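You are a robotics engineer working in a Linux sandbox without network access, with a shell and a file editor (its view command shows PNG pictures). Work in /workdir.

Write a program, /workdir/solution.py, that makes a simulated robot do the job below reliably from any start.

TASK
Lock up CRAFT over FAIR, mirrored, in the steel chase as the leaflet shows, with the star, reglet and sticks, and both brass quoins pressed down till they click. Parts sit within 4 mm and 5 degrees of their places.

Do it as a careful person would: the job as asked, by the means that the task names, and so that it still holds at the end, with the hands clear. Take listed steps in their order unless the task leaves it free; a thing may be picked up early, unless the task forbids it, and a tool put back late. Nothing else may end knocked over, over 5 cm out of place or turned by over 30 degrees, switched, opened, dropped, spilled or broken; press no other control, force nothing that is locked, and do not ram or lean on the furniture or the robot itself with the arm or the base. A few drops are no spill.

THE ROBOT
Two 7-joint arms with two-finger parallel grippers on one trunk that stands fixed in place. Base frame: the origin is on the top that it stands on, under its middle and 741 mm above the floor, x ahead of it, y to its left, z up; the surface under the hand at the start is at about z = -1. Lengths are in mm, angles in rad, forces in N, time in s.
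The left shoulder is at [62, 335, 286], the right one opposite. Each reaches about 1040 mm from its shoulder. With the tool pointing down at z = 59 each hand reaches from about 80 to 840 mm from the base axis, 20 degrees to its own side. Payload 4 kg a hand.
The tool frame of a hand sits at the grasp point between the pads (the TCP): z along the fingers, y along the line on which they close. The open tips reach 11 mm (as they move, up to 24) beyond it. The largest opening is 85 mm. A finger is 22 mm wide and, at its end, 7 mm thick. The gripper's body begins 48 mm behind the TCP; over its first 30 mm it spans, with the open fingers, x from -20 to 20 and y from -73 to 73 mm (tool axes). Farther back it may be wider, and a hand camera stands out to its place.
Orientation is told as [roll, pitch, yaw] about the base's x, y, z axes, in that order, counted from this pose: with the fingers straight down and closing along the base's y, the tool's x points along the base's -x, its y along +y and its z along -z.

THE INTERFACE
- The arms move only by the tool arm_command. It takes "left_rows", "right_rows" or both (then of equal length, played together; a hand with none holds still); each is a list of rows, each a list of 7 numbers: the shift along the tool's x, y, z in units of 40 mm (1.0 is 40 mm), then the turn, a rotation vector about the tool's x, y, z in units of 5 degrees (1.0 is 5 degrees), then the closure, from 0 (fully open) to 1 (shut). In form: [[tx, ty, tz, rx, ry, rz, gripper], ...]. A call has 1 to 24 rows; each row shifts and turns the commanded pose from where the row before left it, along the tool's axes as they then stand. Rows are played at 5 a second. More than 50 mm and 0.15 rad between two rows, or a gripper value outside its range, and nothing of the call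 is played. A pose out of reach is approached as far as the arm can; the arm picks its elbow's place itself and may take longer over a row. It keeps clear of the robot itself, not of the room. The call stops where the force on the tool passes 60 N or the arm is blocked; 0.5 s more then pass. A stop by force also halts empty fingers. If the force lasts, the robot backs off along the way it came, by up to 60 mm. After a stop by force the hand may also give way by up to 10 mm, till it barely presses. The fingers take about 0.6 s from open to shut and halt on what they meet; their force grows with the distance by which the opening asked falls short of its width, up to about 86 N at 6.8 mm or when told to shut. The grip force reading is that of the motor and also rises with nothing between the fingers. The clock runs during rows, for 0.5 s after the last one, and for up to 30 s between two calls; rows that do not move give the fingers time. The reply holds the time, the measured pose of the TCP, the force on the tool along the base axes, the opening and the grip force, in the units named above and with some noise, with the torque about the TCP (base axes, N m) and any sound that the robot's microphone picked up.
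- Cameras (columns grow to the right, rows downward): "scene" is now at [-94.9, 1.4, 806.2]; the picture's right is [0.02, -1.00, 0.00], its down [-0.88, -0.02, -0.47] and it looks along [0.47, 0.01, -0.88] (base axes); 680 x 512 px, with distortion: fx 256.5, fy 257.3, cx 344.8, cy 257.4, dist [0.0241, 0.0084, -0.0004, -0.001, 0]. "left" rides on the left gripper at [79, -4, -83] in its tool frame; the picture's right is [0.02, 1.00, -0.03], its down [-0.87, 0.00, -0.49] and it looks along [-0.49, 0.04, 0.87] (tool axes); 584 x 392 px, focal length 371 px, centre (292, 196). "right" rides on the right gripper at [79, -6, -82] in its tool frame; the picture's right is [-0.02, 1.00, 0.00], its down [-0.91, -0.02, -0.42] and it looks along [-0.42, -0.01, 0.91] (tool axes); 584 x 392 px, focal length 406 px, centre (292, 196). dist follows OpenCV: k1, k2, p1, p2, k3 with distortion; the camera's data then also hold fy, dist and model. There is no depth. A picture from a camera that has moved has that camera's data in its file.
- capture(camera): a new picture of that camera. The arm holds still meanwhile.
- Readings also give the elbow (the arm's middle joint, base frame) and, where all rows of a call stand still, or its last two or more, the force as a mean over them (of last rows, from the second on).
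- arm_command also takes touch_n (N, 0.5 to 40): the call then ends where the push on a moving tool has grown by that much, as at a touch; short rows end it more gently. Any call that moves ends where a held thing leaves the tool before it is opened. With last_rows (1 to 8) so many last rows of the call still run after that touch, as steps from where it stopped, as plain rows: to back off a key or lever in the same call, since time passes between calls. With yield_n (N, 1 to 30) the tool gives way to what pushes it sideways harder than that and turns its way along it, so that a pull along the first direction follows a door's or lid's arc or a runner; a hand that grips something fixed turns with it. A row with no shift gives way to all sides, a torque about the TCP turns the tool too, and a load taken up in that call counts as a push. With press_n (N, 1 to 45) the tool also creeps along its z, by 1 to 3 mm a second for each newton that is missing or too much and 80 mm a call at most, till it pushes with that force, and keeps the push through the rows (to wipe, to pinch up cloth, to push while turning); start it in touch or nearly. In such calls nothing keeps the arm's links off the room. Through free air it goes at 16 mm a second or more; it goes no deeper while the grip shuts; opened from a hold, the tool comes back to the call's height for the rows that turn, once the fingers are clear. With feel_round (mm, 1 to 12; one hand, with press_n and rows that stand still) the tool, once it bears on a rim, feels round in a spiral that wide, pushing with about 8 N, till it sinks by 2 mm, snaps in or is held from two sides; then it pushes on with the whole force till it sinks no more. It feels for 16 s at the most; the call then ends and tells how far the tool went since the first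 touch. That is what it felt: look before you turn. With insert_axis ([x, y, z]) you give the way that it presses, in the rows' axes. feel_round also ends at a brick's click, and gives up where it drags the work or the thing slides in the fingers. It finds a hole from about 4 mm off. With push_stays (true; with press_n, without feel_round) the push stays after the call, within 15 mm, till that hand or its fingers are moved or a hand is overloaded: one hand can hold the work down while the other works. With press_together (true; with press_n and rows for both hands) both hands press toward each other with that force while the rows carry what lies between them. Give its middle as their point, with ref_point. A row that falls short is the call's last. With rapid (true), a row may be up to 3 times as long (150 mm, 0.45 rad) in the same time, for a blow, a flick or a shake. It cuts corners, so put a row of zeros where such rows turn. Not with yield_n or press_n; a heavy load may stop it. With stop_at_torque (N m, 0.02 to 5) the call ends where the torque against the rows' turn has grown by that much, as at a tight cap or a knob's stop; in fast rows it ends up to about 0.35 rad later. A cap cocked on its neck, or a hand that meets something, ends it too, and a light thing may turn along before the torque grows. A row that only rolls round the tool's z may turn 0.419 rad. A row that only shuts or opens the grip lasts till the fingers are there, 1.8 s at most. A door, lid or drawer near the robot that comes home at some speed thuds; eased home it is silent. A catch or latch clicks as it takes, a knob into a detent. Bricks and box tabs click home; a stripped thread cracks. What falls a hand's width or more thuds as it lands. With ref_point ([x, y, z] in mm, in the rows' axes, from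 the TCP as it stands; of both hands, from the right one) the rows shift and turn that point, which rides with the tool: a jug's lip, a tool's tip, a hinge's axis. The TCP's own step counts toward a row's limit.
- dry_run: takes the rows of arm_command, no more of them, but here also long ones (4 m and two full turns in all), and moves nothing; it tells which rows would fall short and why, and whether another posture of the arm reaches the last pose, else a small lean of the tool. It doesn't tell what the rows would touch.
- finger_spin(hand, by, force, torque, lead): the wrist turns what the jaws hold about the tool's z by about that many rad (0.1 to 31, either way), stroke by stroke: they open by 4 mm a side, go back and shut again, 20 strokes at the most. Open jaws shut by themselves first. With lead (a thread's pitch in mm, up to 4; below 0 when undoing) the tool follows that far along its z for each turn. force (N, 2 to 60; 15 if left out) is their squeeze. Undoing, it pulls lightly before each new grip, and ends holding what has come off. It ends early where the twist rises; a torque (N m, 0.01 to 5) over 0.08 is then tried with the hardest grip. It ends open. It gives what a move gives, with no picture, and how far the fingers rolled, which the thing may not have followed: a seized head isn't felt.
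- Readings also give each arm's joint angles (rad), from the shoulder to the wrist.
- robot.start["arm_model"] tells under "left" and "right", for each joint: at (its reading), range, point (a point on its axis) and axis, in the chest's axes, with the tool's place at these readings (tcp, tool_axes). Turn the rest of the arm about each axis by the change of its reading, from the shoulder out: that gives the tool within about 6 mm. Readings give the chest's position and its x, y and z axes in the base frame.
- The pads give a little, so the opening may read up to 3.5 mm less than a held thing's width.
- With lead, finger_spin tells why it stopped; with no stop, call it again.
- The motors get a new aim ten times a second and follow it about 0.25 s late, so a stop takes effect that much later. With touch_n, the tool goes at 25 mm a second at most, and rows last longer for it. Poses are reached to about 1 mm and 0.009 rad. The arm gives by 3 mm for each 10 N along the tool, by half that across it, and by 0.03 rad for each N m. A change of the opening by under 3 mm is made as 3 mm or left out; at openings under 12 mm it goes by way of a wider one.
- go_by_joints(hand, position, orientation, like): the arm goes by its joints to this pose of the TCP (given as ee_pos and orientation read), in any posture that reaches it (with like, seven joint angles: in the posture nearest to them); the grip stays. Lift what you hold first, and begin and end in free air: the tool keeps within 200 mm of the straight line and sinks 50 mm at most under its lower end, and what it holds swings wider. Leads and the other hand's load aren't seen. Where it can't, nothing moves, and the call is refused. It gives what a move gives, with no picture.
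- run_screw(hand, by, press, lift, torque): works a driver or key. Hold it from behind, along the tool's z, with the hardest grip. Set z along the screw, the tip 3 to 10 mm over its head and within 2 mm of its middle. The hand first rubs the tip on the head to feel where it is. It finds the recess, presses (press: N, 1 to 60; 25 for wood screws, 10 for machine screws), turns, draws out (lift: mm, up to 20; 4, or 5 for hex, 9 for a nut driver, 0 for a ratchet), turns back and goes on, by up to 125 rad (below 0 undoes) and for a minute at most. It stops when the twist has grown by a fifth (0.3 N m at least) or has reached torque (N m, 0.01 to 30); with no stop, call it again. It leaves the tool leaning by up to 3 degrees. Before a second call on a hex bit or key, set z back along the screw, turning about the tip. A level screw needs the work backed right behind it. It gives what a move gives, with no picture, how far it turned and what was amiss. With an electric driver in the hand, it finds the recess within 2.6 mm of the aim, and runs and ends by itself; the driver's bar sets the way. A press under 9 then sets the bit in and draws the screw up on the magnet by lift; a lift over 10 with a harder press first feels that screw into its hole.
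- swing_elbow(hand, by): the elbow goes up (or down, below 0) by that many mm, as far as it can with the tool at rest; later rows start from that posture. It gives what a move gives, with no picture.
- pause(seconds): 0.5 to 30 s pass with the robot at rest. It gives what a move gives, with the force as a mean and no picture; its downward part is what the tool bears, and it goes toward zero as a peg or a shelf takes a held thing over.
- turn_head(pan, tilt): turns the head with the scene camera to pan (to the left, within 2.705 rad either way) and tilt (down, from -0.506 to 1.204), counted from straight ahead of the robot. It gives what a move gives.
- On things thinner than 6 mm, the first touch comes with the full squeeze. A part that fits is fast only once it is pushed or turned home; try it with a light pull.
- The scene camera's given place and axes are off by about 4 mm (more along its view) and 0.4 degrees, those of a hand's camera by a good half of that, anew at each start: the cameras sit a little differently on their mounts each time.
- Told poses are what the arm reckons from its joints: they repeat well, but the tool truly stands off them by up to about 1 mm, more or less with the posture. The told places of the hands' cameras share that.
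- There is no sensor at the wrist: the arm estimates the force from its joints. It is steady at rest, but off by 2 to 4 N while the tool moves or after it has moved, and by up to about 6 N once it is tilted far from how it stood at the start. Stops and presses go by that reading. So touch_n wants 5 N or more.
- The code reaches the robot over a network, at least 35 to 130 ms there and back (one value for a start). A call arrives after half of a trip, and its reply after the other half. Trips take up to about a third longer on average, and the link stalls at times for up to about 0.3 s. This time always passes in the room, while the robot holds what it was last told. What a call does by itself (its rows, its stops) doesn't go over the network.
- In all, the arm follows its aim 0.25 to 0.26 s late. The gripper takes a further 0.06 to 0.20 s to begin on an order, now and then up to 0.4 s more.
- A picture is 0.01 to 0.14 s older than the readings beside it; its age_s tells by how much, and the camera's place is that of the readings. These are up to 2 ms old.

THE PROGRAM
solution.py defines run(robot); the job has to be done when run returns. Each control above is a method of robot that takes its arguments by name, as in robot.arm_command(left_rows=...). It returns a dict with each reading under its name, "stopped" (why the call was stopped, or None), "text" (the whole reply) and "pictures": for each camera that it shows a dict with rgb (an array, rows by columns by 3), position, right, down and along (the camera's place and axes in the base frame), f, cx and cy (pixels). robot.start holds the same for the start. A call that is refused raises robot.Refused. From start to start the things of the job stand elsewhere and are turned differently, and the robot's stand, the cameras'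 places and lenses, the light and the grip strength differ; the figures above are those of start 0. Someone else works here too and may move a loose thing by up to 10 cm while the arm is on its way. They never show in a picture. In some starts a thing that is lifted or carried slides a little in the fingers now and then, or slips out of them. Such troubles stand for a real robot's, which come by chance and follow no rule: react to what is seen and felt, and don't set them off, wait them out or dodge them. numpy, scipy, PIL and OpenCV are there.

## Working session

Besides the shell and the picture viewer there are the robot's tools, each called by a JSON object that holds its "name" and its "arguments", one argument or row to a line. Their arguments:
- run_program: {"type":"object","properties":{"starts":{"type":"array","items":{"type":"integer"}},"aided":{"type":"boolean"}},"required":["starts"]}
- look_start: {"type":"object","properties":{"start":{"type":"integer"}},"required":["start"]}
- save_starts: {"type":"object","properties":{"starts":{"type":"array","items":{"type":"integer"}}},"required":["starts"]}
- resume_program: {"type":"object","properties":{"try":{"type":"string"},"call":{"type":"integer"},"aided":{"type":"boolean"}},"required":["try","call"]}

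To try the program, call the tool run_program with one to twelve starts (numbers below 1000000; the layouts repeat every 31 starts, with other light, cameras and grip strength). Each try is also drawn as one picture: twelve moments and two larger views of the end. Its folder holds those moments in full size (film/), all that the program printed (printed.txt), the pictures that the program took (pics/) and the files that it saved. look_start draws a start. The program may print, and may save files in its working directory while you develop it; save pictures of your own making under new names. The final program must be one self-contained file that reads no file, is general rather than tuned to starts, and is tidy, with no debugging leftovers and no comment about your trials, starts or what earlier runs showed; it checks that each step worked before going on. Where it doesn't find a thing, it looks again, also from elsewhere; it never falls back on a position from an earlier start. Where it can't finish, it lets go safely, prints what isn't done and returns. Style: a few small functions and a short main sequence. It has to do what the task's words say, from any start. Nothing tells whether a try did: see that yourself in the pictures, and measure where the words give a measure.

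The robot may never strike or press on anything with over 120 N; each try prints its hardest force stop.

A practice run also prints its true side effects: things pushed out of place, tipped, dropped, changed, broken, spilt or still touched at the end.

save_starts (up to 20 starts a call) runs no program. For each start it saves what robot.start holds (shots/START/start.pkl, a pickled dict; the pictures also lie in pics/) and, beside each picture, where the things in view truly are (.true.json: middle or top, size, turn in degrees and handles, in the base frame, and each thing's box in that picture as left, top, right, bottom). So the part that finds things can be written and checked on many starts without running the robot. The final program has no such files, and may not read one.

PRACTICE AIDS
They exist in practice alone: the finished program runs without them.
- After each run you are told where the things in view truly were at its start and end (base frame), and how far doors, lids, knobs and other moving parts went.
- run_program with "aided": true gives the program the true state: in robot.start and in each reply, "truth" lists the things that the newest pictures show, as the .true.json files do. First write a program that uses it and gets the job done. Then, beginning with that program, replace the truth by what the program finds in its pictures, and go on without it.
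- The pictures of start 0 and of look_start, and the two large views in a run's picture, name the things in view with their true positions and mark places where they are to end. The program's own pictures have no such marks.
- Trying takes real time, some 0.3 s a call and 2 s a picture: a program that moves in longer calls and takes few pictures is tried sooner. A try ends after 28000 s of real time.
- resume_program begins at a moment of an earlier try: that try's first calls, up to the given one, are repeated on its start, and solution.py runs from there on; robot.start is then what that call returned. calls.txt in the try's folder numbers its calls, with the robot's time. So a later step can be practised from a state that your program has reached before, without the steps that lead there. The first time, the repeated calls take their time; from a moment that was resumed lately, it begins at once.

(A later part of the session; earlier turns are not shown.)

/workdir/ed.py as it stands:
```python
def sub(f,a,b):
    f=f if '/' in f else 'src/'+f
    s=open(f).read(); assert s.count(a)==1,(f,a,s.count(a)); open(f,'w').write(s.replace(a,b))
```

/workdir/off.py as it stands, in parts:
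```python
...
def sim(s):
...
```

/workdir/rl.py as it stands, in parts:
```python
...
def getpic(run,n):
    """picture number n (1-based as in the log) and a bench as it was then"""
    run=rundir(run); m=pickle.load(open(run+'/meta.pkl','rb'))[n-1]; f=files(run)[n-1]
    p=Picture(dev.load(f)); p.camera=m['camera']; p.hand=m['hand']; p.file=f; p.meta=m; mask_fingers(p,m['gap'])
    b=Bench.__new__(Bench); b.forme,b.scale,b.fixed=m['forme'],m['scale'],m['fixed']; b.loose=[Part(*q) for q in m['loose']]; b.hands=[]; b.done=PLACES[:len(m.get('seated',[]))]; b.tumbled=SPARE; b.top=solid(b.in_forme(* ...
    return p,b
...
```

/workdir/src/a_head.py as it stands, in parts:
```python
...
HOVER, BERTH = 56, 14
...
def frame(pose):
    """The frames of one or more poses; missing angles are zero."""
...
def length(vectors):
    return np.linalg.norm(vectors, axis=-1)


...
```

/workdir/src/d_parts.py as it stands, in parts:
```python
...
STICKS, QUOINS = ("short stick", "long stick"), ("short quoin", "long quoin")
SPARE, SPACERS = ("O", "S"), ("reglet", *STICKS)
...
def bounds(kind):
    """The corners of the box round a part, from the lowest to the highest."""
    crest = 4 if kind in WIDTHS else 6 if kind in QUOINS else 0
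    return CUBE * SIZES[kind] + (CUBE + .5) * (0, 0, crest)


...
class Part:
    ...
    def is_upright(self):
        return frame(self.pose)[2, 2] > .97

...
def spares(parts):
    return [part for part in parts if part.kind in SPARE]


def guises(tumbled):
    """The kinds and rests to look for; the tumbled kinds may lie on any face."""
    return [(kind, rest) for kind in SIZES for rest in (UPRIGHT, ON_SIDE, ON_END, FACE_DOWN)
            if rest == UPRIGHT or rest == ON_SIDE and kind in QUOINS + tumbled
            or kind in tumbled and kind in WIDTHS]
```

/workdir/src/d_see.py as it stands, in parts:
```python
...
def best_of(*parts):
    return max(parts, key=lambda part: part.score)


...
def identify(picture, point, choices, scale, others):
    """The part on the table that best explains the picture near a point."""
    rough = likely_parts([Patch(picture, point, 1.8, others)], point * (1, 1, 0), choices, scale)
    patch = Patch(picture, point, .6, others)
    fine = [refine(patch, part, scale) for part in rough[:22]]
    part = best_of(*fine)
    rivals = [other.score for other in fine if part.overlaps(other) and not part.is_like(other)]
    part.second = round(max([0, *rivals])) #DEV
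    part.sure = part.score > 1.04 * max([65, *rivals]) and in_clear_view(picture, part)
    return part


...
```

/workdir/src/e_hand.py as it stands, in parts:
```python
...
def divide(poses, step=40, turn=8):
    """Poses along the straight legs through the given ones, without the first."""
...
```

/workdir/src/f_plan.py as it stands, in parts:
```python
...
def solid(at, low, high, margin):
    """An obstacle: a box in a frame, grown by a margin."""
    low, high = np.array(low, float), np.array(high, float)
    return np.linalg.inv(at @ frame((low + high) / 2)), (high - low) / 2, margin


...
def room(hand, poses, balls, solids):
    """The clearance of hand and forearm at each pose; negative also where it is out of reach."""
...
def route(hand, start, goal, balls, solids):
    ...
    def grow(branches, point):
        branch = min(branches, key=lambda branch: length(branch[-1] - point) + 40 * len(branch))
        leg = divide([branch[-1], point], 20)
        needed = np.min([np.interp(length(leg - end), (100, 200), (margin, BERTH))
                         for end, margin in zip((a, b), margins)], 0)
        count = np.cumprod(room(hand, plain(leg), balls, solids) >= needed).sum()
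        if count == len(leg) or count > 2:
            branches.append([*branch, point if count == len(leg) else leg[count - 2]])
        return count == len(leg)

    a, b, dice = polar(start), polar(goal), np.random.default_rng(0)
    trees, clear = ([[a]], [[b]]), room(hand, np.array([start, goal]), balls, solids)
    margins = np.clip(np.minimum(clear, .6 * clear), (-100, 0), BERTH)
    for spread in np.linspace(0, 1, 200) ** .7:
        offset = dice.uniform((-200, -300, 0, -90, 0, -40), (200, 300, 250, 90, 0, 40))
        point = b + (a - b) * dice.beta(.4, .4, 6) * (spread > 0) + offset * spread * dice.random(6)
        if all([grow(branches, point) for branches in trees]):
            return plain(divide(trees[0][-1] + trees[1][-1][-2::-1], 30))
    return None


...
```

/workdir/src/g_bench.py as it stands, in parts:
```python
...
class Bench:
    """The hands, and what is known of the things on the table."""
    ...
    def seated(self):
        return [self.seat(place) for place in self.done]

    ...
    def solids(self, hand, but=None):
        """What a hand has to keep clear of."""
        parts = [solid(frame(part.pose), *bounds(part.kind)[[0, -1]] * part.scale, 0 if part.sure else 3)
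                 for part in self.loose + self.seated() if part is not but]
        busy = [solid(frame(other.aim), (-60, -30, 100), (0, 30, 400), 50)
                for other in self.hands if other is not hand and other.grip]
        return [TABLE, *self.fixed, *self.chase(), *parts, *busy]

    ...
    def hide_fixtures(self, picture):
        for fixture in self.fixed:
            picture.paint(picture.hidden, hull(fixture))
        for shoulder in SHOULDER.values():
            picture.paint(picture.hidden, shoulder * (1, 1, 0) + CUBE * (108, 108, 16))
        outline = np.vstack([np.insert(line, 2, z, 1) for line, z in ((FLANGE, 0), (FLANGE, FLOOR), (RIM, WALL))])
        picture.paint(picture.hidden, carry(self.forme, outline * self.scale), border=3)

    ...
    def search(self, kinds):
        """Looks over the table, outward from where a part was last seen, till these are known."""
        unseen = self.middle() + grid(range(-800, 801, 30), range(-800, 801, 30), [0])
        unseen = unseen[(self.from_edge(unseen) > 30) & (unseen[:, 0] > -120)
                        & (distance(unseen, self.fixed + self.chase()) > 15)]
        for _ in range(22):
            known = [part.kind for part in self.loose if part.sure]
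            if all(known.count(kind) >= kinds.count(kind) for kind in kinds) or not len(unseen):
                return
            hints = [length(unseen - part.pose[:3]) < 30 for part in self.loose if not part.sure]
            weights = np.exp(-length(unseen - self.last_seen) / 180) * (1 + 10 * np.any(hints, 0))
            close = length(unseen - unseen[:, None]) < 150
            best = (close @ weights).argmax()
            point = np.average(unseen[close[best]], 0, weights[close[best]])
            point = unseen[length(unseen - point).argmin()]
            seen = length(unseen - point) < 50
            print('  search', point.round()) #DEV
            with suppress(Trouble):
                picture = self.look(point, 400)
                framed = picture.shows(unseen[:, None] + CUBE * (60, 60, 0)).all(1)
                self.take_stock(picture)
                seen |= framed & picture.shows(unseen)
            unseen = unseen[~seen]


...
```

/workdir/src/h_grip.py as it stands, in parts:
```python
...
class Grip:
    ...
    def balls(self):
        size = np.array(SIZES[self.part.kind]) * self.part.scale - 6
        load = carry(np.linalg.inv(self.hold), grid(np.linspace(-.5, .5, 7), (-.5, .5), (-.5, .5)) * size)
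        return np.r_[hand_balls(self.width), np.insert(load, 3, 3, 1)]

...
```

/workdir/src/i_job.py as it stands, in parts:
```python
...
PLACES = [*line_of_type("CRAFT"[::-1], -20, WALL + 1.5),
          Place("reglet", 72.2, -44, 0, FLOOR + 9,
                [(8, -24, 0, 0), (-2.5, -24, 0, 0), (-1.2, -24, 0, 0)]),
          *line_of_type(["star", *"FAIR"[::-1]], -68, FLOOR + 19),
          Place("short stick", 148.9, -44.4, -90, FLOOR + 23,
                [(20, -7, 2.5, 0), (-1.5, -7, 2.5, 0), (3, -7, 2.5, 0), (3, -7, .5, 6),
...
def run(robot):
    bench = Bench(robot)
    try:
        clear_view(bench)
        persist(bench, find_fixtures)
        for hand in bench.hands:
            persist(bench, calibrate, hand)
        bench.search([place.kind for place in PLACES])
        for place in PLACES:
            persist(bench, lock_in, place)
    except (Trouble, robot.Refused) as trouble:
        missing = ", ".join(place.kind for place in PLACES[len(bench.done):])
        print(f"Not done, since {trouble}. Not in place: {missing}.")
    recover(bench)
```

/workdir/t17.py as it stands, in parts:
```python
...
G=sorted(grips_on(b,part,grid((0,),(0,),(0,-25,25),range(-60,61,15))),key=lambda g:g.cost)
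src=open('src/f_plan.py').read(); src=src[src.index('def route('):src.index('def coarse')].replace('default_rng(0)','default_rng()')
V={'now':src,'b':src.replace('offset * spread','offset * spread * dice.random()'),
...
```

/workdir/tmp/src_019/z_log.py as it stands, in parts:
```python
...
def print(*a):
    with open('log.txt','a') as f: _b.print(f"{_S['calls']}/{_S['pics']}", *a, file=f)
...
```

```bash
cd /workdir; python3 - <<'E'
from ed import sub
sub('f_plan.py','''        needed = np.min([np.interp(length(leg - end), (100, 200), (margin, BERTH))
                         for end, margin in zip((a, b), margins)], 0)
''','''        needed = np.minimum(np.interp(length(leg - a), (80, 100, 200), (tight, berths[0], BERTH)),
                            np.interp(length(leg - b), (100, 200), (berths[1], BERTH)))
''')
sub('f_plan.py','''    margins = np.clip(np.minimum(clear, .6 * clear), (-100, 0), BERTH)
''','''    berths = np.clip(.6 * clear, 0, BERTH)
    tight = min(clear[0], berths[0])
''')
E
cat > t31.py <<'E'
from off import *
import off
_r=rl.route; LOG=[]
_reach=Bench.reach
def reach(b,hand,pose):
    path=_r(hand,hand.aim,pose,hand.balls(),b.solids(hand))
    if path is not None:
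        d=divide(np.vstack([hand.aim,path]),4,2); S=[solid(frame(p.pose),*bounds(p.kind)[[0,-1]]*p.scale,0) for p in b.loose+b.seated()]
        r=room(hand,d,hand.balls(),S); r=np.where(r==-100,99,r); f=room(hand,d,hand.balls(),b.fixed); f=np.where(f==-100,99,f)
        LOG.append((r.min(),min(r[0],r[-1]),f.min(),min(f[0],f[-1]),d[:,2].max()-max(d[0,2],d[-1,2]),hand.grip is not None))
    return _reach(b,hand,pose)
Bench.reach=reach
def w(s):
    LOG.clear(); o=sim(s); return o,list(LOG)
with Pool(2) as p: R=p.map(w,range(31))
print([o for o,_ in R if 'FAIL' in o]); L=np.array(sum([l for _,l in R],[]),float); print(len(L)); print(np.percentile(L,[0,.3,1,3,10,50,90,99],axis=0)); print(L[L[:,0]<9]); print(np.percentile(L[L[:,5]>0,4],[50,75,90,97,100]))
E
timeout 575 python3 t31.py
```

```text
multiprocessing.pool.RemoteTraceback: 
"""
Traceback (most recent call last):
  File "/workdir/t31.py", line 14, in w
    LOG.clear(); o=sim(s); return o,list(LOG)
                   ~~~^^^
  File "/workdir/off.py", line 42, in sim
    for g2,t2 in plan[1:]: carry_to(b,g,t); take(b,g2,3); let_go(g.hand,10); b.park(g.hand); g,t=g2,t2; o+='H'
                           ~~~~~~~~^^^^^^^
  File "/workdir/src/h_grip.py", line 174, in carry_to
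    bench.go(hand, grip.pose_for(target))
    ~~~~~~~~^^^^^^^^^^^^^^^^^^^^^^^^^^^^^
  File "/workdir/src/g_bench.py", line 85, in go
    if not self.reach(hand, pose):
           ~~~~~~~~~~^^^^^^^^^^^^
  File "/workdir/t31.py", line 9, in reach
    r=room(hand,d,hand.balls(),S); r=np.where(r==-100,99,r); f=room(hand,d,hand.balls(),b.fixed); f=np.where(f==-100,99,f)
  File "/workdir/src/f_plan.py", line 43, in room
    clear = np.minimum((distance(carry(frames, balls[:, :3]), solids) - balls[:, 3]).min(1),
                        ~~~~~~~~^^^^^^^^^^^^^^^^^^^^^^^^^^^^^^^^^^^^^
  File "/workdir/src/f_plan.py", line 31, in distance
    return nearest.reshape(points.shape[:-1])
           ^^^^^^^^^^^^^^^
AttributeError: 'float' object has no attribute 'reshape'
"""

The above exception was the direct cause of the following exception:

Traceback (most recent call last):
  File "/workdir/t31.py", line 15, in <module>
    with Pool(2) as p: R=p.map(w,range(31))
                         ~~~~~^^^^^^^^^^^^^
AttributeError: 'float' object has no attribute 'reshape'
```

```bash
cd /workdir; sed -i 's/for p in b.loose+b.seated()\]/for p in b.loose+b.seated()]+b.chase()/' t31.py; timeout 575 python3 t31.py
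```

```text
[]
2435
[[ 11.22  11.22   1.75   1.75   0.     0.  ]
 [ 14.31  24.69   6.24   6.41   0.     0.  ]
 [ 15.88  25.36  11.67  12.1    0.     0.  ]
 [ 21.89  26.43  15.95  17.11   0.     0.  ]
 [ 25.79  28.93  29.63  36.44   0.     0.  ]
 [ 55.05  56.69 106.34 113.73   0.     0.  ]
 [129.27 129.84 165.23 170.13   0.     1.  ]
 [153.53 153.53 220.66 220.66  10.62   1.  ]]
[]
[  0.     0.     0.    11.16 125.1 ]
```

```bash
cd /workdir; python3 - <<'E'
from ed import sub
sub('g_bench.py','''            known = [part.kind for part in self.loose if part.sure]
''','''            known = [part.kind for part in self.loose if part.sure]
            known += ["spare"] * len(spares(self.loose))
''')
sub('i_job.py','bench.search([place.kind for place in PLACES])','bench.search([place.kind for place in PLACES] + ["spare"] * len(SPARE))')
sub('./rl.py','b.tumbled=SPARE;','b.sought=();')
E
cat > t32.py <<'E'
import os; os.environ['OPENBLAS_NUM_THREADS']='1'
from rl import *
from multiprocessing import Pool
J=[]
for run in sorted(glob.glob('runs/023_*')+glob.glob('runs/019_*')):
    prev=''; kind=None
    for l in open(run+'/log.txt'):
        if 'posture' in l: continue
        m=re.match(r'\d+/\d+ (\w[\w ]*) \d [\d.]+$',l)
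        if m: kind=m[1]
        if ' saw ' in l and ' plan ' in prev:
            for q in eval(l.split('saw ')[1]):
                if q[0]==kind and (kind in SPACERS+('I',) or len(J)%3==0): J.append((run,int(l.split()[0].split('/')[1]),q))
        prev=l
def w(j):
    run,n,q=j; p,b=getpic('/workdir/'+run,n); b.hide_fixtures(p)
    r=identify(p,np.r_[q[1][:2],10.],guises((q[0],)),b.scale,[x for x in b.loose if x.sure and length(x.pose[:2]-q[1][:2])>25 and x.kind!=q[0]])
    return run,n,q,r.kind,r.pose,r.score,r.second,r.sure
cv2.setNumThreads(1); print(len(J))
with Pool(2) as p: R=p.map(w,J)
for r in R:
    if not r[-1] or r[3]!=r[2][0] or abs(r[4][4]-r[2][1][3])>1 or r[4][5]: print(r)
for k in SPACERS+('I',): print(k,np.percentile([r[5]/max(r[6],1) for r in R if r[3]==k],[0,10,50]))
E
timeout 575 python3 t32.py
```

```text
100
('runs/019_start221', 59, ('reglet', [432, 113, 35, 0, 0], 186, False, 17), 'reglet', array([432.  , 113.6 ,   7.53,  35.  ,   0.  ,   0.  ]), np.float64(186.65084838867188), 79, np.False_)
('runs/019_start271', 94, ('I', [144, 340, 56, 0, 0], 141, False, 84), 'I', array([144.6 , 340.  ,   8.93,  55.5 ,   0.  ,   0.  ]), np.float64(143.11526925691325), 96, np.False_)
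('runs/019_start271', 95, ('I', [145, 340, 54, 0, 0], 100, False, 70), 'I', array([145.  , 340.  ,   8.93,  54.  ,   0.  ,   0.  ]), np.float64(98.71739196777344), 76, np.False_)
('runs/019_start276', 126, ('short stick', [283, 262, 126, 0, 0], 153, True, 68), 'short stick', array([283.6 , 264.4 ,   6.05, 126.5 ,  89.9 ,   0.  ]), np.float64(163.18988037109375), 154, np.True_)
('runs/023_start282', 55, ('reglet', [466, 62, 88, 0, 0], 161, False, 92), 'reglet', array([462.4,  61.4,   4.4,  88.5,  89.9,   0. ]), np.float64(299.5489807128906), 160, np.False_)
('runs/023_start282', 56, ('reglet', [465, 59, 88, 0, 0], 181, True, 101), 'reglet', array([462.6,  60.8,   4.4,  88.5,  89.9,   0. ]), np.float64(355.5072937011719), 177, np.True_)
('runs/023_start282', 57, ('reglet', [468, 63, 88, 0, 0], 173, True, 97), 'reglet', array([464.4,  61.2,   4.4,  88.5,  89.9,   0. ]), np.float64(349.3840637207031), 170, np.True_)
('runs/023_start282', 58, ('reglet', [468, 59, 88, 0, 0], 171, True, 93), 'reglet', array([464.4,  60.8,   4.4,  88.5,  89.9,   0. ]), np.float64(356.3841247558594), 170, np.True_)
('runs/023_start282', 59, ('reglet', [468, 58, 88, 0, 0], 173, True, 97), 'reglet', array([464.4,  61. ,   4.4,  88.5,  89.9,   0. ]), np.float64(351.4206237792969), 173, np.True_)
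('runs/023_start282', 60, ('reglet', [462, 63, 88, 0, 0], 177, True, 101), 'reglet', array([465. ,  61.2,   4.4,  88.5,  89.9,   0. ]), np.float64(352.2714538574219), 174, np.True_)
('runs/023_start302', 58, ('I', [145, 341, 56, 0, 0], 122, False, 78), 'I', array([144.4 , 341.  ,   8.93,  55.5 ,   0.  ,   0.  ]), np.float64(122.96733093261719), 89, np.False_)
('runs/023_start302', 59, ('I', [145, 341, 54, 0, 0], 108, False, 83), 'I', array([144.4 , 341.  ,   8.93,  55.  ,   0.  ,   0.  ]), np.float64(106.58079976554583), 82, np.False_)
reglet [1.54 1.71 2.5 ]
short stick [1.06 1.45 1.83]
long stick [1.27 1.41 1.69]
I [1.3  1.41 1.85]
```

```bash
cd /workdir; python3 - <<'E'
from ed import sub
sub('d_see.py','''    part = best_of(*fine)
    rivals''','''    for part in fine:
        # An upright stick with its shadow can pass for one that lies on its side.
        part.score *= .87 if part.kind in STICKS and not part.is_upright() else 1
    part = best_of(*fine)
    rivals''')
E
sh build.sh; cp -r src tmp/src_024; cat build.sh
```

```text
cd /workdir; cat src/[a-i]_*.py src/z_log.py $* > solution.py; python3 -c "import solution"
```

{"name": "run_program", "arguments": {
  "starts": [282,291,297,301,305,308]
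}}

```text
start 282: the program ran to its end; ended at 940 s after 587 calls; force stops 0; side effects: none; picture: runs/024_start282/film.png
truly, at the start (base frame, mm): letter c type block middle [471.0, 265.0, 3.0], turned -117.0 degrees; letter r type block middle [114.0, 244.0, 3.0], turned 57.0 degrees; letter a type block middle [342.0, -489.0, 3.0], turned 144.0 degrees; letter f type block middle [491.0, -460.0, 3.0], turned 7.0 degrees; letter t type block middle [332.0, -558.0, 3.0], turned -99.0 degrees; letter f type block middle [556.0, -425.0, 3.0], turned 155.0 degrees; letter a type block middle [358.0, -316.0, 3.0], turned 141.0 degrees; letter i type block middle [587.0, 217.0, 3.0], turned 58.0 degrees; letter r type block middle [166.0, -55.0, 3.0], turned -134.0 degrees; star type block middle [313.0, 254.0, 3.0], turned 70.0 degrees; thin red reglet middle [475.0, -17.0, 0.0], turned 88.0 degrees; short spacing stick middle [360.0, 133.0, 0.0], turned 65.0 degrees; long spacing stick middle [459.0, 340.0, 0.0], turned -13.0 degrees; short quoin middle [248.0, -280.0, 0.0], turned 105.0 degrees; long quoin middle [405.0, -418.0, 0.0], turned 180.0 degrees; poster leaflet middle [590.0, -120.0, 118.0], turned -91.0 degrees
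truly, at the end (base frame, mm): letter c type block middle [364.0, -129.0, 7.0], turned -90.0 degrees; letter r type block middle [312.0, -48.0, 7.0], turned -90.0 degrees; letter a type block middle [311.0, -98.0, 7.0], turned -90.0 degrees; letter f type block middle [311.0, -130.0, 7.0], turned -90.0 degrees; letter t type block middle [364.0, -2.0, 7.0], turned -90.0 degrees; letter f type block middle [364.0, -30.0, 7.0], turned -90.0 degrees; letter a type block middle [364.0, -62.0, 7.0], turned -90.0 degrees; letter i type block middle [311.0, -73.0, 7.0], turned 90.0 degrees; letter r type block middle [364.0, -96.0, 7.0], turned -90.0 degrees; star type block middle [312.0, -9.0, 7.0], turned 0.0 degrees; thin red reglet middle [338.0, -66.0, 4.0], turned 90.0 degrees; short spacing stick middle [337.0, -152.0, 4.0], turned 0.0 degrees; long spacing stick middle [281.0, -75.0, 4.0], turned -90.0 degrees; short quoin middle [337.0, -168.0, 7.0], turned 90.0 degrees; long quoin middle [266.0, -66.0, 7.0], turned 90.0 degrees; letter s type block middle [442.0, -338.0, 3.0], turned -101.0 degrees

start 291: the program ran to its end; ended at 1018 s after 623 calls; force stops 0; side effects: none; picture: runs/024_start291/film.png
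truly, at the start (base frame, mm): letter c type block middle [422.0, 114.0, 6.0], turned -94.0 degrees; letter r type block middle [254.0, 296.0, 6.0], turned 45.0 degrees; letter a type block middle [335.0, 289.0, 6.0], turned -140.0 degrees; letter f type block middle [305.0, 162.0, 6.0], turned 94.0 degrees; letter t type block middle [361.0, -261.0, 6.0], turned 14.0 degrees; letter f type block middle [360.0, -404.0, 6.0], turned -94.0 degrees; letter a type block middle [294.0, -234.0, 6.0], turned 160.0 degrees; letter i type block middle [73.0, -65.0, 6.0], turned 167.0 degrees; letter r type block middle [462.0, -411.0, 6.0], turned 73.0 degrees; star type block middle [161.0, -319.0, 6.0], turned 176.0 degrees; thin red reglet middle [384.0, -34.0, 2.0], turned -96.0 degrees; short spacing stick middle [474.0, 196.0, 2.0], turned -1.0 degrees; long spacing stick middle [314.0, 450.0, 2.0], turned -161.0 degrees; short quoin middle [109.0, -184.0, 2.0], turned 76.0 degrees; long quoin middle [209.0, -382.0, 2.0], turned 11.0 degrees; poster leaflet middle [546.0, -80.0, 134.0], turned -97.0 degrees
truly, at the end (base frame, mm): letter c type block middle [280.0, -116.0, 10.0], turned -97.0 degrees; letter r type block middle [284.0, -85.0, 10.0], turned -97.0 degrees; letter a type block middle [233.0, -81.0, 10.0], turned -97.0 degrees; letter f type block middle [292.0, -21.0, 10.0], turned -97.0 degrees; letter t type block middle [295.0, 6.0, 10.0], turned -97.0 degrees; letter f type block middle [230.0, -112.0, 10.0], turned -97.0 degrees; letter a type block middle [288.0, -52.0, 10.0], turned -97.0 degrees; letter i type block middle [236.0, -56.0, 10.0], turned 83.0 degrees; letter r type block middle [239.0, -33.0, 10.0], turned -97.0 degrees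; star type block middle [243.0, 5.0, 10.0], turned -97.0 degrees; thin red reglet middle [262.0, -54.0, 6.0], turned -97.0 degrees; short spacing stick middle [252.0, -136.0, 6.0], turned -7.0 degrees; long spacing stick middle [207.0, -54.0, 6.0], turned 84.0 degrees; short quoin middle [250.0, -151.0, 10.0], turned 83.0 degrees; long quoin middle [193.0, -45.0, 10.0], turned -96.0 degrees; letter s type block middle [340.0, -336.0, 17.0], turned -94.0 degrees

start 297: the program ran to its end; ended at 865 s after 580 calls; force stops 0; side effects: none; picture: runs/024_start297/film.png
truly, at the start (base frame, mm): letter c type block middle [635.0, -280.0, 7.0], turned 132.0 degrees; letter r type block middle [274.0, 376.0, 7.0], turned 72.0 degrees; letter a type block middle [553.0, -297.0, 7.0], turned 175.0 degrees; letter f type block middle [293.0, -272.0, 7.0], turned -83.0 degrees; letter t type block middle [399.0, 327.0, 7.0], turned 108.0 degrees; letter f type block middle [176.0, 279.0, 7.0], turned 82.0 degrees; letter a type block middle [241.0, 186.0, 7.0], turned -12.0 degrees; letter i type block middle [413.0, 145.0, 7.0], turned -179.0 degrees; letter r type block middle [602.0, -158.0, 7.0], turned -177.0 degrees; star type block middle [240.0, -223.0, 7.0], turned -87.0 degrees; thin red reglet middle [231.0, 426.0, 4.0], turned 11.0 degrees; short spacing stick middle [233.0, -398.0, 4.0], turned -171.0 degrees; long spacing stick middle [457.0, 23.0, 4.0], turned -92.0 degrees; short quoin middle [194.0, 119.0, 4.0], turned 152.0 degrees; long quoin middle [514.0, -196.0, 6.0], turned 85.0 degrees; poster leaflet middle [596.0, 100.0, 127.0], turned -89.0 degrees
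truly, at the end (base frame, mm): letter c type block middle [379.0, -35.0, 11.0], turned -85.0 degrees; letter r type block middle [377.0, -6.0, 11.0], turned -85.0 degrees; letter a type block middle [330.0, -12.0, 11.0], turned -85.0 degrees; letter f type block middle [332.0, -41.0, 11.0], turned -85.0 degrees; letter t type block middle [369.0, 79.0, 11.0], turned -85.0 degrees; letter f type block middle [371.0, 54.0, 11.0], turned -85.0 degrees; letter a type block middle [374.0, 26.0, 11.0], turned -85.0 degrees; letter i type block middle [327.0, 11.0, 11.0], turned 95.0 degrees; letter r type block middle [325.0, 33.0, 11.0], turned -85.0 degrees; star type block middle [322.0, 68.0, 11.0], turned -85.0 degrees; thin red reglet middle [351.0, 19.0, 7.0], turned -85.0 degrees; short spacing stick middle [357.0, -58.0, 7.0], turned -175.0 degrees; long spacing stick middle [301.0, 8.0, 7.0], turned -85.0 degrees; short quoin middle [358.0, -72.0, 10.0], turned 95.0 degrees; long quoin middle [286.0, 13.0, 10.0], turned 96.0 degrees; letter s type block middle [467.0, -290.0, 18.0], turned -73.0 degrees

start 301: the program ran to its end; ended at 788 s after 534 calls; force stops 0; side effects: none; picture: runs/024_start301/film.png
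truly, at the start (base frame, mm): letter c type block middle [321.0, -336.0, 10.0], turned -94.0 degrees; letter r type block middle [386.0, 179.0, 10.0], turned -41.0 degrees; letter a type block middle [174.0, 66.0, 10.0], turned -172.0 degrees; letter f type block middle [357.0, -167.0, 10.0], turned 5.0 degrees; letter t type block middle [491.0, 426.0, 10.0], turned 34.0 degrees; letter f type block middle [436.0, 90.0, 10.0], turned 40.0 degrees; letter a type block middle [557.0, -382.0, 10.0], turned -28.0 degrees; letter i type block middle [343.0, -239.0, 10.0], turned -31.0 degrees; letter r type block middle [337.0, 262.0, 10.0], turned -110.0 degrees; star type block middle [415.0, -364.0, 10.0], turned 73.0 degrees; thin red reglet middle [463.0, -31.0, 7.0], turned -115.0 degrees; short spacing stick middle [189.0, -386.0, 7.0], turned -15.0 degrees; long spacing stick middle [86.0, 176.0, 7.0], turned 148.0 degrees; short quoin middle [265.0, 270.0, 7.0], turned -114.0 degrees; long quoin middle [354.0, 369.0, 7.0], turned 137.0 degrees; poster leaflet middle [607.0, -40.0, 140.0], turned -95.0 degrees
truly, at the end (base frame, mm): letter c type block middle [346.0, -65.0, 14.0], turned -95.0 degrees; letter r type block middle [349.0, -37.0, 14.0], turned -95.0 degrees; letter a type block middle [352.0, -5.0, 14.0], turned -95.0 degrees; letter f type block middle [299.0, -62.0, 14.0], turned -95.0 degrees; letter t type block middle [357.0, 48.0, 14.0], turned -95.0 degrees; letter f type block middle [354.0, 23.0, 14.0], turned -95.0 degrees; letter a type block middle [302.0, -34.0, 14.0], turned -95.0 degrees; letter i type block middle [304.0, -11.0, 14.0], turned 85.0 degrees; letter r type block middle [306.0, 11.0, 14.0], turned -95.0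 degrees; star type block middle [309.0, 46.0, 14.0], turned 175.0 degrees; thin red reglet middle [328.0, -8.0, 11.0], turned -95.0 degrees; short spacing stick middle [320.0, -84.0, 11.0], turned -5.0 degrees; long spacing stick middle [277.0, -10.0, 11.0], turned 85.0 degrees; short quoin middle [319.0, -98.0, 14.0], turned -95.0 degrees; long quoin middle [264.0, -2.0, 14.0], turned 85.0 degrees; letter s type block middle [413.0, -263.0, 11.0], turned -91.0 degrees

start 305: the program ran to its end; ended at 800 s after 517 calls; force stops 0; side effects: none; picture: runs/024_start305/film.png
truly, at the start (base frame, mm): letter c type block middle [315.0, -371.0, 4.0], turned 34.0 degrees; letter r type block middle [229.0, 273.0, 4.0], turned 110.0 degrees; letter a type block middle [151.0, -52.0, 4.0], turned 120.0 degrees; letter f type block middle [426.0, -389.0, 4.0], turned 125.0 degrees; letter t type block middle [453.0, 117.0, 4.0], turned 160.0 degrees; letter f type block middle [495.0, 286.0, 4.0], turned 67.0 degrees; letter a type block middle [266.0, -207.0, 4.0], turned 175.0 degrees; letter i type block middle [175.0, -369.0, 4.0], turned -43.0 degrees; letter r type block middle [117.0, 32.0, 4.0], turned 6.0 degrees; star type block middle [214.0, 341.0, 4.0], turned 29.0 degrees; thin red reglet middle [299.0, 134.0, 0.0], turned 177.0 degrees; short spacing stick middle [89.0, -169.0, 0.0], turned 164.0 degrees; long spacing stick middle [295.0, 293.0, 0.0], turned 110.0 degrees; short quoin middle [437.0, 33.0, 0.0], turned -72.0 degrees; long quoin middle [390.0, 390.0, 0.0], turned 104.0 degrees; letter s type block middle [416.0, -253.0, 4.0], turned -114.0 degrees
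truly, at the end (base frame, mm): letter c type block middle [344.0, -85.0, 9.0], turned -93.0 degrees; letter r type block middle [294.0, 2.0, 9.0], turned -93.0 degrees; letter a type block middle [348.0, -15.0, 9.0], turned -93.0 degrees; letter f type block middle [289.0, -84.0, 9.0], turned -93.0 degrees; letter t type block middle [351.0, 47.0, 9.0], turned -93.0 degrees; letter f type block middle [350.0, 18.0, 9.0], turned -93.0 degrees; letter a type block middle [291.0, -51.0, 9.0], turned -93.0 degrees; letter i type block middle [292.0, -24.0, 9.0], turned -93.0 degrees; letter r type block middle [346.0, -51.0, 9.0], turned -93.0 degrees; star type block middle [296.0, 42.0, 9.0], turned -3.0 degrees; thin red reglet middle [320.0, -19.0, 5.0], turned -93.0 degrees; short spacing stick middle [315.0, -108.0, 5.0], turned 177.0 degrees; long spacing stick middle [261.0, -24.0, 5.0], turned 87.0 degrees; short quoin middle [314.0, -125.0, 8.0], turned 87.0 degrees; long quoin middle [245.0, -15.0, 8.0], turned 87.0 degrees; letter o type block middle [368.0, 263.0, 15.0], turned -140.0 degrees

start 308: the program ran to its end; ended at 874 s after 569 calls; force stops 0; side effects: none; picture: runs/024_start308/film.png
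truly, at the start (base frame, mm): letter c type block middle [415.0, -365.0, 2.0], turned -43.0 degrees; letter r type block middle [367.0, 158.0, 2.0], turned -29.0 degrees; letter a type block middle [283.0, -335.0, 2.0], turned -121.0 degrees; letter f type block middle [351.0, 230.0, 2.0], turned 9.0 degrees; letter t type block middle [432.0, 273.0, 2.0], turned 91.0 degrees; letter f type block middle [412.0, -217.0, 2.0], turned -69.0 degrees; letter a type block middle [365.0, 328.0, 2.0], turned 174.0 degrees; letter i type block middle [484.0, -154.0, 2.0], turned 1.0 degrees; letter r type block middle [332.0, -383.0, 2.0], turned -110.0 degrees; star type block middle [242.0, 233.0, 2.0], turned 100.0 degrees; thin red reglet middle [235.0, 329.0, -2.0], turned 18.0 degrees; short spacing stick middle [264.0, 422.0, -2.0], turned 14.0 degrees; long spacing stick middle [442.0, -42.0, -2.0], turned -86.0 degrees; short quoin middle [338.0, -270.0, -2.0], turned -9.0 degrees; long quoin middle [249.0, -250.0, -2.0], turned 118.0 degrees; letter o type block middle [410.0, 212.0, 3.0], turned -86.0 degrees
truly, at the end (base frame, mm): letter c type block middle [374.0, -94.0, 6.0], turned -85.0 degrees; letter r type block middle [371.0, -63.0, 6.0], turned -85.0 degrees; letter a type block middle [320.0, -71.0, 6.0], turned -85.0 degrees; letter f type block middle [365.0, 1.0, 6.0], turned -85.0 degrees; letter t type block middle [362.0, 28.0, 6.0], turned -85.0 degrees; letter f type block middle [323.0, -101.0, 6.0], turned -85.0 degrees; letter a type block middle [368.0, -30.0, 6.0], turned -85.0 degrees; letter i type block middle [317.0, -46.0, 6.0], turned 95.0 degrees; letter r type block middle [315.0, -22.0, 6.0], turned -85.0 degrees; star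 type block middle [312.0, 16.0, 6.0], turned 95.0 degrees; thin red reglet middle [343.0, -37.0, 2.0], turned 95.0 degrees; short spacing stick middle [350.0, -120.0, 2.0], turned 6.0 degrees; long spacing stick middle [289.0, -49.0, 2.0], turned -85.0 degrees; short quoin middle [351.0, -135.0, 5.0], turned 95.0 degrees; long quoin middle [273.0, -44.0, 5.0], turned 95.0 degrees
```

```bash
cd /workdir; for s in 282 291 297 301 305 308; do echo "== $s snaps $(grep -c snap runs/024_start$s/log.txt) searches $(grep -c search runs/024_start$s/log.txt) $(tail -1 runs/024_start$s/log.txt)"; grep "TROUBLE\|Not done\|CRASH\|no way\|dry \|thud" runs/024_start$s/log.txt | cut -c1-130; done; grep -h "CHECK" runs/02[34]_*/log.txt | sed 's/.*CHECK //; s/\[/ /; s/\]/ /' | awk '$NF>30 && NF==8 {n[$1]++; if($2>mx[$1])mx[$1]=$2; if($3<my[$1])my[$1]=$3; a=$5<0?-$5:$5; if(a>ma[$1])ma[$1]=a; if(!($1 in ms)||$8<ms[$1])ms[$1]=$8} END{for(k in n) print k,n[k],mx[k],my[k],ma[k],ms[k]}'; grep -h "   !" runs/02[34]_*/log.txt | sed 's/^[0-9/]* *//; s/[0-9.-]\+/N/g' | sort | uniq -c | sort -rn | cut -c1-220 | head
```

```text
== 282 snaps 2 searches 5 587/92 END 1024 143
238/41 TROUBLE the star is not between the fingers
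287/49 TROUBLE the R has left the fingers
== 291 snaps 2 searches 7 623/97 END 1094 150
250/45 TROUBLE the star has left the fingers
== 297 snaps 2 searches 7 580/89 END 889 88
== 301 snaps 2 searches 6 533/82 END 860 72
== 305 snaps 2 searches 4 517/78 END 859 75
== 308 snaps 2 searches 4 569/82 END 896 74
199/36    dry right (row 7: the arm would meet the other arm; short by 5.0 mm and 0.0 rad;
199/36    no way right False [309. -53. 181. 220.   0.  12.] [219. 338. 199. 198.   0.  12.]
476/74 TROUBLE the fingers met something at the long quoin
star 13 1.85 -2.37 1.5 236
A 27 2.4 -2.5 3.5 178
reglet 13 1.12 -1.24 0.5 143
C 14 1.8 -1.21 5 192
R 27 2.4 -1.82 2.5 146
F 28 49.89 -2.45 96.07 101
T 14 1.33 -1.05 3.5 153
I 15 146.4 -37.57 146.65 57
     26 ! ['heard: snap']
      5 ! ['stopped in row N (left hand): the held thing left the tool; the commanded pose is now the measured one']
      4 ! ['stopped in row N (right hand): the held thing left the tool; the commanded pose is now the measured one']
```

View /workdir/runs/024_start282/film.png

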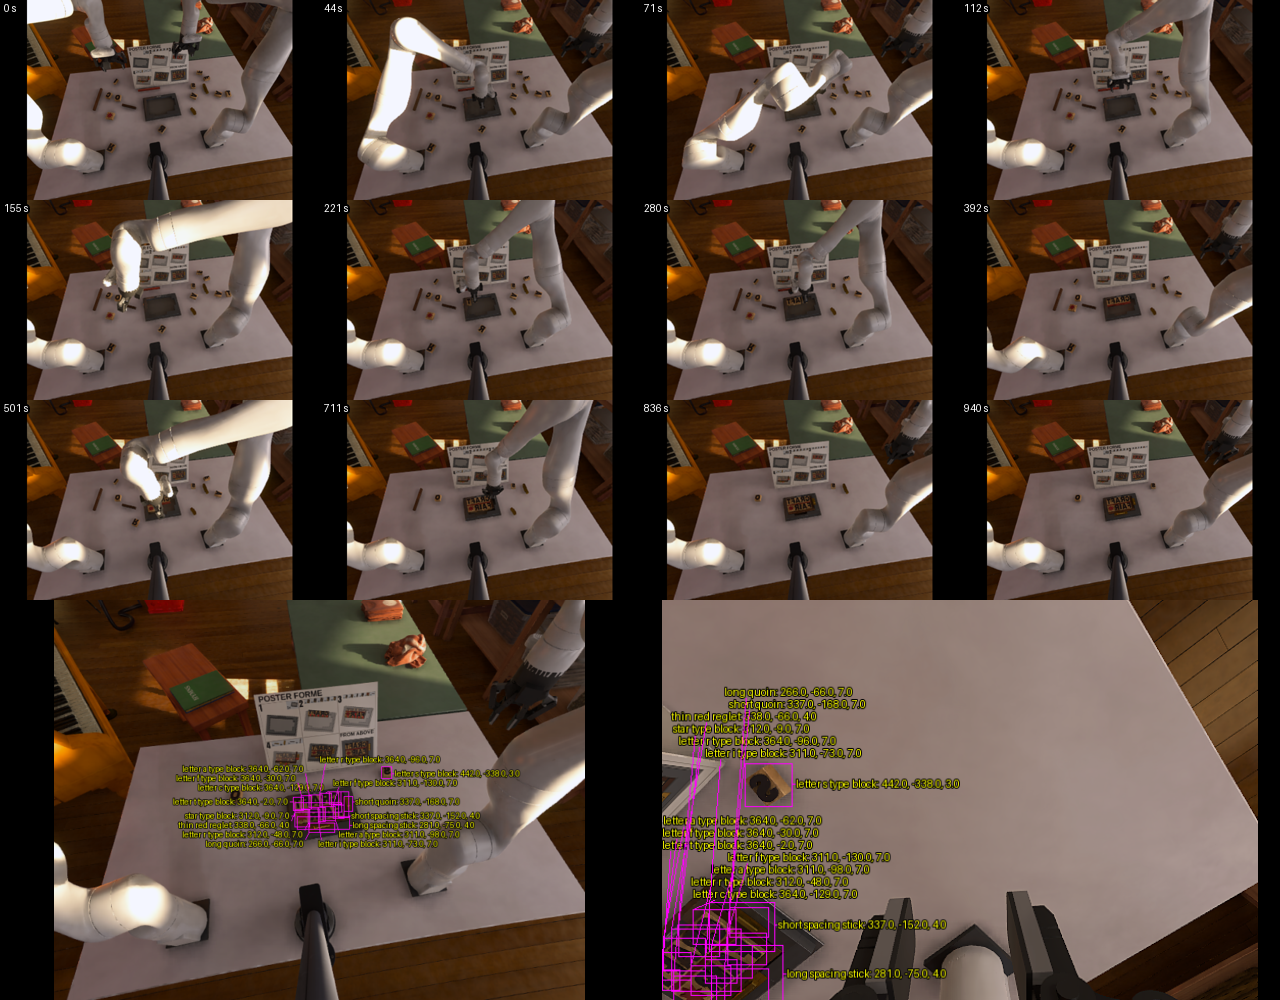

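```bash
cd /workdir; awk -F/ '$1>=465 && $1<=490' runs/024_start308/log.txt | grep -v "posture\|   chase\|slide" | sed 's/\.0\b//g' | cut -c1-230; grep -B1 -A1 "CHECK [FI] \[ *[0-9][0-9]" runs/02[34]_*/log.txt | cut -c1-200;  grep -h "CHECK I" runs/02[34]_*/log.txt | sed 's/.*CHECK//; s/  */ /g' | paste - - - -
```

```text
467/74    saw [('long quoin', [244, -252, 118, 90, 0], 206, True, 144)]
472/74   plan [('left', [235, -227, 29, -62, 0, -15], 22.2, [386, 141, 86, 180, 45, -15]), ('right', [334, 112, 84, 360, 45, -15], 15.8, [334, 128, 31, 360, 0, -15])]
476/74 TROUBLE the fingers met something at the long quoin
480/74 long quoin 1 719.4
482/74   plan [('left', [235, -227, 29, -62, 0, -15], 22.2, [416, 141, 86, 180, 45, -15]), ('right', [364, 112, 84, 360, 45, -15], 15.8, [364, 128, 31, 360, 0, -15])]
486/75    saw [('long quoin', [246, -253, 118, 90, 0], 224, True, 154)]
487/75   plan [('left', [249, -251, 28, 118, -0, 0], 22.2, [183, -141, 29, 120, -0, 0])]
runs/023_start282/log.txt-146/31     fallen [([425, -80, 14, 176, 0, 177], 103, 101), ([425, -80, 12, -5, 0, -177], 103, 101), ([425, -80, 14, 176, 0, 177], 103, 101), ([425, -80, 12, -5, 0, -177], 10
runs/023_start282/log.txt:146/31    CHECK F [  49.89   60.75   -1.86  -96.07    0.   -180.  ] 101
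runs/023_start282/log.txt-146/31    pick out 824
--
runs/023_start306/log.txt-386/67     fallen [([290, -90, 8, 140, 0, 3], 97, 93), ([290, -90, 8, -41, 0, -3], 97, 93), ([290, -90, 7, -40, 0, 177], 52, 50), ([290, -90, 7, 139, 3, 3], 87, 86), ([290, -
runs/023_start306/log.txt:386/67    CHECK I [ 132.1   -37.57   -5.   -131.72    0.      0.  ] 93
runs/023_start306/log.txt-386/67    pick out 958
--
runs/023_start306/log.txt-424/76     fallen [([308, -104, 8, 123, 0, -3], 57, 53), ([308, -104, 8, -57, 0, 3], 57, 53), ([318, -100, 16, 31, 90, 0], 5, 5), ([300, 98, 10, 2, -12, 3], 8, 6), ([300, 98,
runs/023_start306/log.txt:424/76    CHECK I [ 146.4   -19.45   -4.49 -146.65    0.     -3.  ] 57
runs/023_start306/log.txt-424/76   search [ 260. -194.    0.]
 I [0.6 0.02 0. 1.5 0. 0. ] 140	 I [ 0.81 -1.71 0. -2. 0. 0. ] 139	 I [ 1.65 -1.4 0. 0. 0. 0. ] 129	 I [ 0.57 0.63 0. -1. 0. 0. ] 59
 I [ 2.32 -1.36 0. -1. 0. 0. ] 115	 I [ 0.21 -1.79 0. 4. 0. 0. ] 100	 I [ 132.1 -37.57 -5. -131.72 0. 0. ] 93	 I [ 146.4 -19.45 -4.49 -146.65 0. -3. ] 57
 I [ 1.8 -0.59 0. 2. 0. 0. ] 94	 I [-0.6 0.6 0. -0. 0. 0. ] 125	 I [ 0.74 -1.12 0. -2.5 0. 0. ] 144	 I [ 0.35 -2.45 0. -2. 0. 0. ] 95
 I [ 0.11 -1.19 0. 0. 0. 0. ] 102	 I [1.15 1.25 0. 2. 0. 0. ] 122	 I [ 1.19 -0.12 0. 1. 0. 0. ] 132	
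```

```bash
cd /workdir; grep -n "" src/[a-i]_*.py | grep -v "#DEV" | awk -F: '{l=$0; sub(/^[^:]*:[^:]*:/,"",l); if(length(l)>100) print $0}' | sed 's/^src\///'; cat src/d_q_net.py | cut -c1-130; which black ruff flake8 pyflakes pylint yapf autopep8 2>/dev/null
```

```text
b_picture.py:38:        points = np.vstack([points[ahead], *(points[ahead] + share * (points[~ahead, None] - points[ahead]))])
c_edges.py:60:    return max((fit_chase(pictures, np.r_[corner + offset, rough[3:], np.zeros(6)], spread, (10, 7, 4, 3, 2, 2))
d_parts.py:14:    "C": [(0, 35, -12, 32, -19, 23, -22, 6, -9, 6, -7, 15, 0, 19, 6, 14, 8, 0, 6, -14, 0, -19, -7, -15,
d_parts.py:15:           -9, -7, -22, -7, -19, -23, -12, -32, 0, -35, 11, -32, 19, -22, 23, -7, 23, 7, 19, 22, 11, 32)],
d_parts.py:23:    "S": [(0, 35, -13, 31, -20, 22, -22, 13, -9, 13, -3, 19, 4, 17, 3, 11, -13, 6, -21, -1, -24, -14,
d_see.py:57:            return cv2.warpPerspective(layer, np.linalg.inv(plane), (2 * half,) * 2, borderMode=border)
d_see.py:81:        view, masks = self.view @ at, np.zeros((2, *np.subtract(self.seen.shape, 2 * slack)), np.uint8)
d_see.py:97:                mask, window = mask[y:y + h, x:x + w], np.s_[y:y + h + 2 * slack, x:x + w + 2 * slack]
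d_see.py:202:    floor = filtered(warmth(picture) + picture.hidden, cv2.MORPH_OPEN, 70 * per_mm) * (1 - picture.hidden)
d_see.py:204:             * (length(picture.ground(np.dstack(np.indices(stands.shape)[::-1]), 0) - picture.camera[:3, 3]) < 650))
g_bench.py:59:        parts = [solid(frame(part.pose), *bounds(part.kind)[[0, -1]] * part.scale, 0 if part.sure else 3)
g_bench.py:96:        """A picture of a point from about that far above it; a hand and its yaw may be wished for."""
g_bench.py:99:            poses = grid([0], [0], [0], np.arange(0, 360, 20) + (yaw or 0), [0], (-20, 0, 12, 24, 45, 60))
g_bench.py:103:            free = distance(point + sights[:, None] * np.linspace(.15, .9, 12)[:, None], self.fixed).min(1)
g_bench.py:106:                     + 2.5 * (hand is not by) + ramp(free, 50, 0) * 4 + (0 if yaw is None else np.abs(wrap(poses[:, 3] - yaw)) / 20))
g_bench.py:141:                fit, _ = measure_chase([picture], np.r_[rough[:4], self.scale], np.r_[10, 10, 5, np.zeros(7)])
g_bench.py:150:        outline = np.vstack([np.insert(line, 2, z, 1) for line, z in ((FLANGE, 0), (FLANGE, FLOOR), (RIM, WALL))])
g_bench.py:162:                kept += [part] * bool(again.score > .7 * part.score and length(again.pose - part.pose) < 5)
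g_bench.py:207:    bench.fixed = [*ROBOT, solid(frame([x, y, 0, yaw, SHEET_SLOPE]), (-SHEET[0] / 2 * size, 0, -190),
g_bench.py:211:    bench.forme = frame([*chase[:2], 0, yaw + wrap(chase[3] - yaw, 180)]) @ frame(-MIDDLE * bench.scale)
h_grip.py:16:        load = carry(np.linalg.inv(self.hold), grid(np.linspace(-.5, .5, 7), (-.5, .5), (-.5, .5)) * size)
h_grip.py:33:        return np.min([room(hand, withdrawn(poses, by), hand_balls(opening), solids) for by in backs], 0)
h_grip.py:36:    return np.where(np.minimum(below, around) > clearance, ramp(below, 4, 0) + 2 * ramp(around, 14, 0), np.inf)
h_grip.py:49:        top[:3] = np.c_[np.cross(y, z), y, z, at[:3, 3] + y * sign * (low + high) / 2 + z * size[up] / 2]
h_grip.py:51:        poses = frame(np.insert(usable * (1, -1, 1, 1), (1, 3), 0, 1)) @ frame([0, 0, tip(high - low)])
h_grip.py:53:        tight = np.maximum(*(crowding(hand, poses, high - low + more, bench.solids(hand, part), gape / GAPE)
h_grip.py:65:    poses = grid(middle[0] + steps, middle[1] + steps, [resting_height(part.kind, rest) * bench.scale + .5],
h_grip.py:74:             + 5 * ramp(farthest, 640, 720) + 50 * (poses[:, 0] < 100) + 50 * (bench.from_edge(poses[:, :3]) < 120))
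h_grip.py:83:            + crowding(grip.hand, poses, grip.width + 6, bench.solids(grip.hand, grip.part), clearance))
h_grip.py:87:    """The cheapest plan that the arms can follow; a plan is a list of (grip, frame to bring it to)."""
h_grip.py:135:        hand, width = next(hand for hand in bench.hands if hand is not giver.hand), SIZES[part.kind][1] * bench.scale
h_grip.py:139:        apart = (carry(aloft @ hold, [0, 0, WRIST]) - carry(aloft @ giver.hold, [0, 0, WRIST]))[:, 1]
h_grip.py:140:        costs = (spot_costs + delivery_costs(bench, giver, aloft, 10) + delivery_costs(bench, taker, aloft, 10)
h_grip.py:143:            options.append((costs[i], [(giver, aloft[i]), (replace(taker, pose=taker.pose_for(aloft[i])), spots[i])]))
h_grip.py:198:    variants = grid((0, -7, 7, -20, 20, -45, 45), (1.5, 2, 2.5, 4, 6, 8), [0], (0, -15, 15, -30, 30))
i_job.py:73:            if seen.kind == part.kind and (seen.sure or agreed) and length((seen.pose - part.pose)[:2]) < 30:
i_job.py:136:    for _, hand, poses in bench.ranked([(effort(hand, poses)[0] + length(poses[0] - hand.aim) / 100, hand, poses)
i_job.py:155:    """Tells, by a touch of the shut fingers on its outer edge, whether a stick is down in its slot."""
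i_job.py:166:    """Presses a quoin with the shut fingers, harder each time; tells whether it has clicked home."""
i_job.py:190:    return part.score > 50 and (np.abs(off[:3, 3]) < limits).all() and askew < 8 and part.is_upright()
i_job.py:194:    """Brings home a part that has been set in; tells whether it is heard, felt or seen to be there."""
i_job.py:215:    grounds = carry(bench.forme, grid(range(-20, 200, 42), range(-140, 40, 42), (FLOOR, WALL + 2)) * bench.scale)
i_job.py:219:    if part.score > 40 and distance(np.vstack([part.corners(), part.pose[:3]]), bench.chase()).min() < 15:
# A small net that tells the material of a pixel from its features; rows begin with their bias.
MATERIALS = ("ground", "wood", "ink", "red", "brown", "brass")
FIRST_LAYER = np.float32([
    (235, 33, -268, -53, 184, 688, -935, -558, 1135, 251, 42, -1763, 931),
    (507, 68, -274, -29, -695, 503, 228, 64, -236, 87, 718, -1465, -303),
    (-97, 115, 321, 336, -168, 531, -41, 283, -1464, 838, 149, -499, 115),
    (-460, 100, 224, -142, -174, 1390, -2, -7, 153, 53, 171, -759, 594),
    (-81, 21, 180, -35, 48, 192, -2796, -35, 395, 513, -126, -221, 2728),
    (102, -98, -176, 533, -157, -1787, 2555, 166, 2146, -3027, 143, 904, -1234),
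    (-78, 2, 439, 93, -628, 2039, -729, 146, -427, 144, 886, -4382, 1487),
    (126, 22, 324, -74, -233, -122, -267, -83, -73, 222, -61, 546, -57),
    (-29, 13, 261, -117, 302, -3439, 976, -167, 2524, -810, -571, 3432, -63),
    (118, 345, 451, -473, -500, -55, 424, 207, 242, -271, 343, -148, -483),
    (-105, -144, -217, -70, -36, 1168, 271, -6, 24, 252, 47, 199, -104),
    (195, 256, -754, 18, -279, 1198, 595, -73, 190, -299, 153, -2536, 170)]) / 100
SECOND_LAYER = np.float32([
    (54, -7, -2, -23, 9, -7, 10, 1, 16, -11, -6, -43, 15),
    (-32, 0, 13, 23, -20, -22, -6, 14, 23, -4, -10, 15, 5),
    (16, -14, -6, -1, -21, 11, -15, -4, -29, -14, 8, -8, -3),
    (0, 1, -22, -24, 11, 2, -3, -10, 20, 2, 18, 16, -7),
    (-42, 21, 30, 11, 21, 1, 17, -23, -14, 7, 18, 6, -23),
    (-13, -2, -13, 13, 0, 16, -3, 22, -16, 21, -27, 14, 14)]) / 10
```

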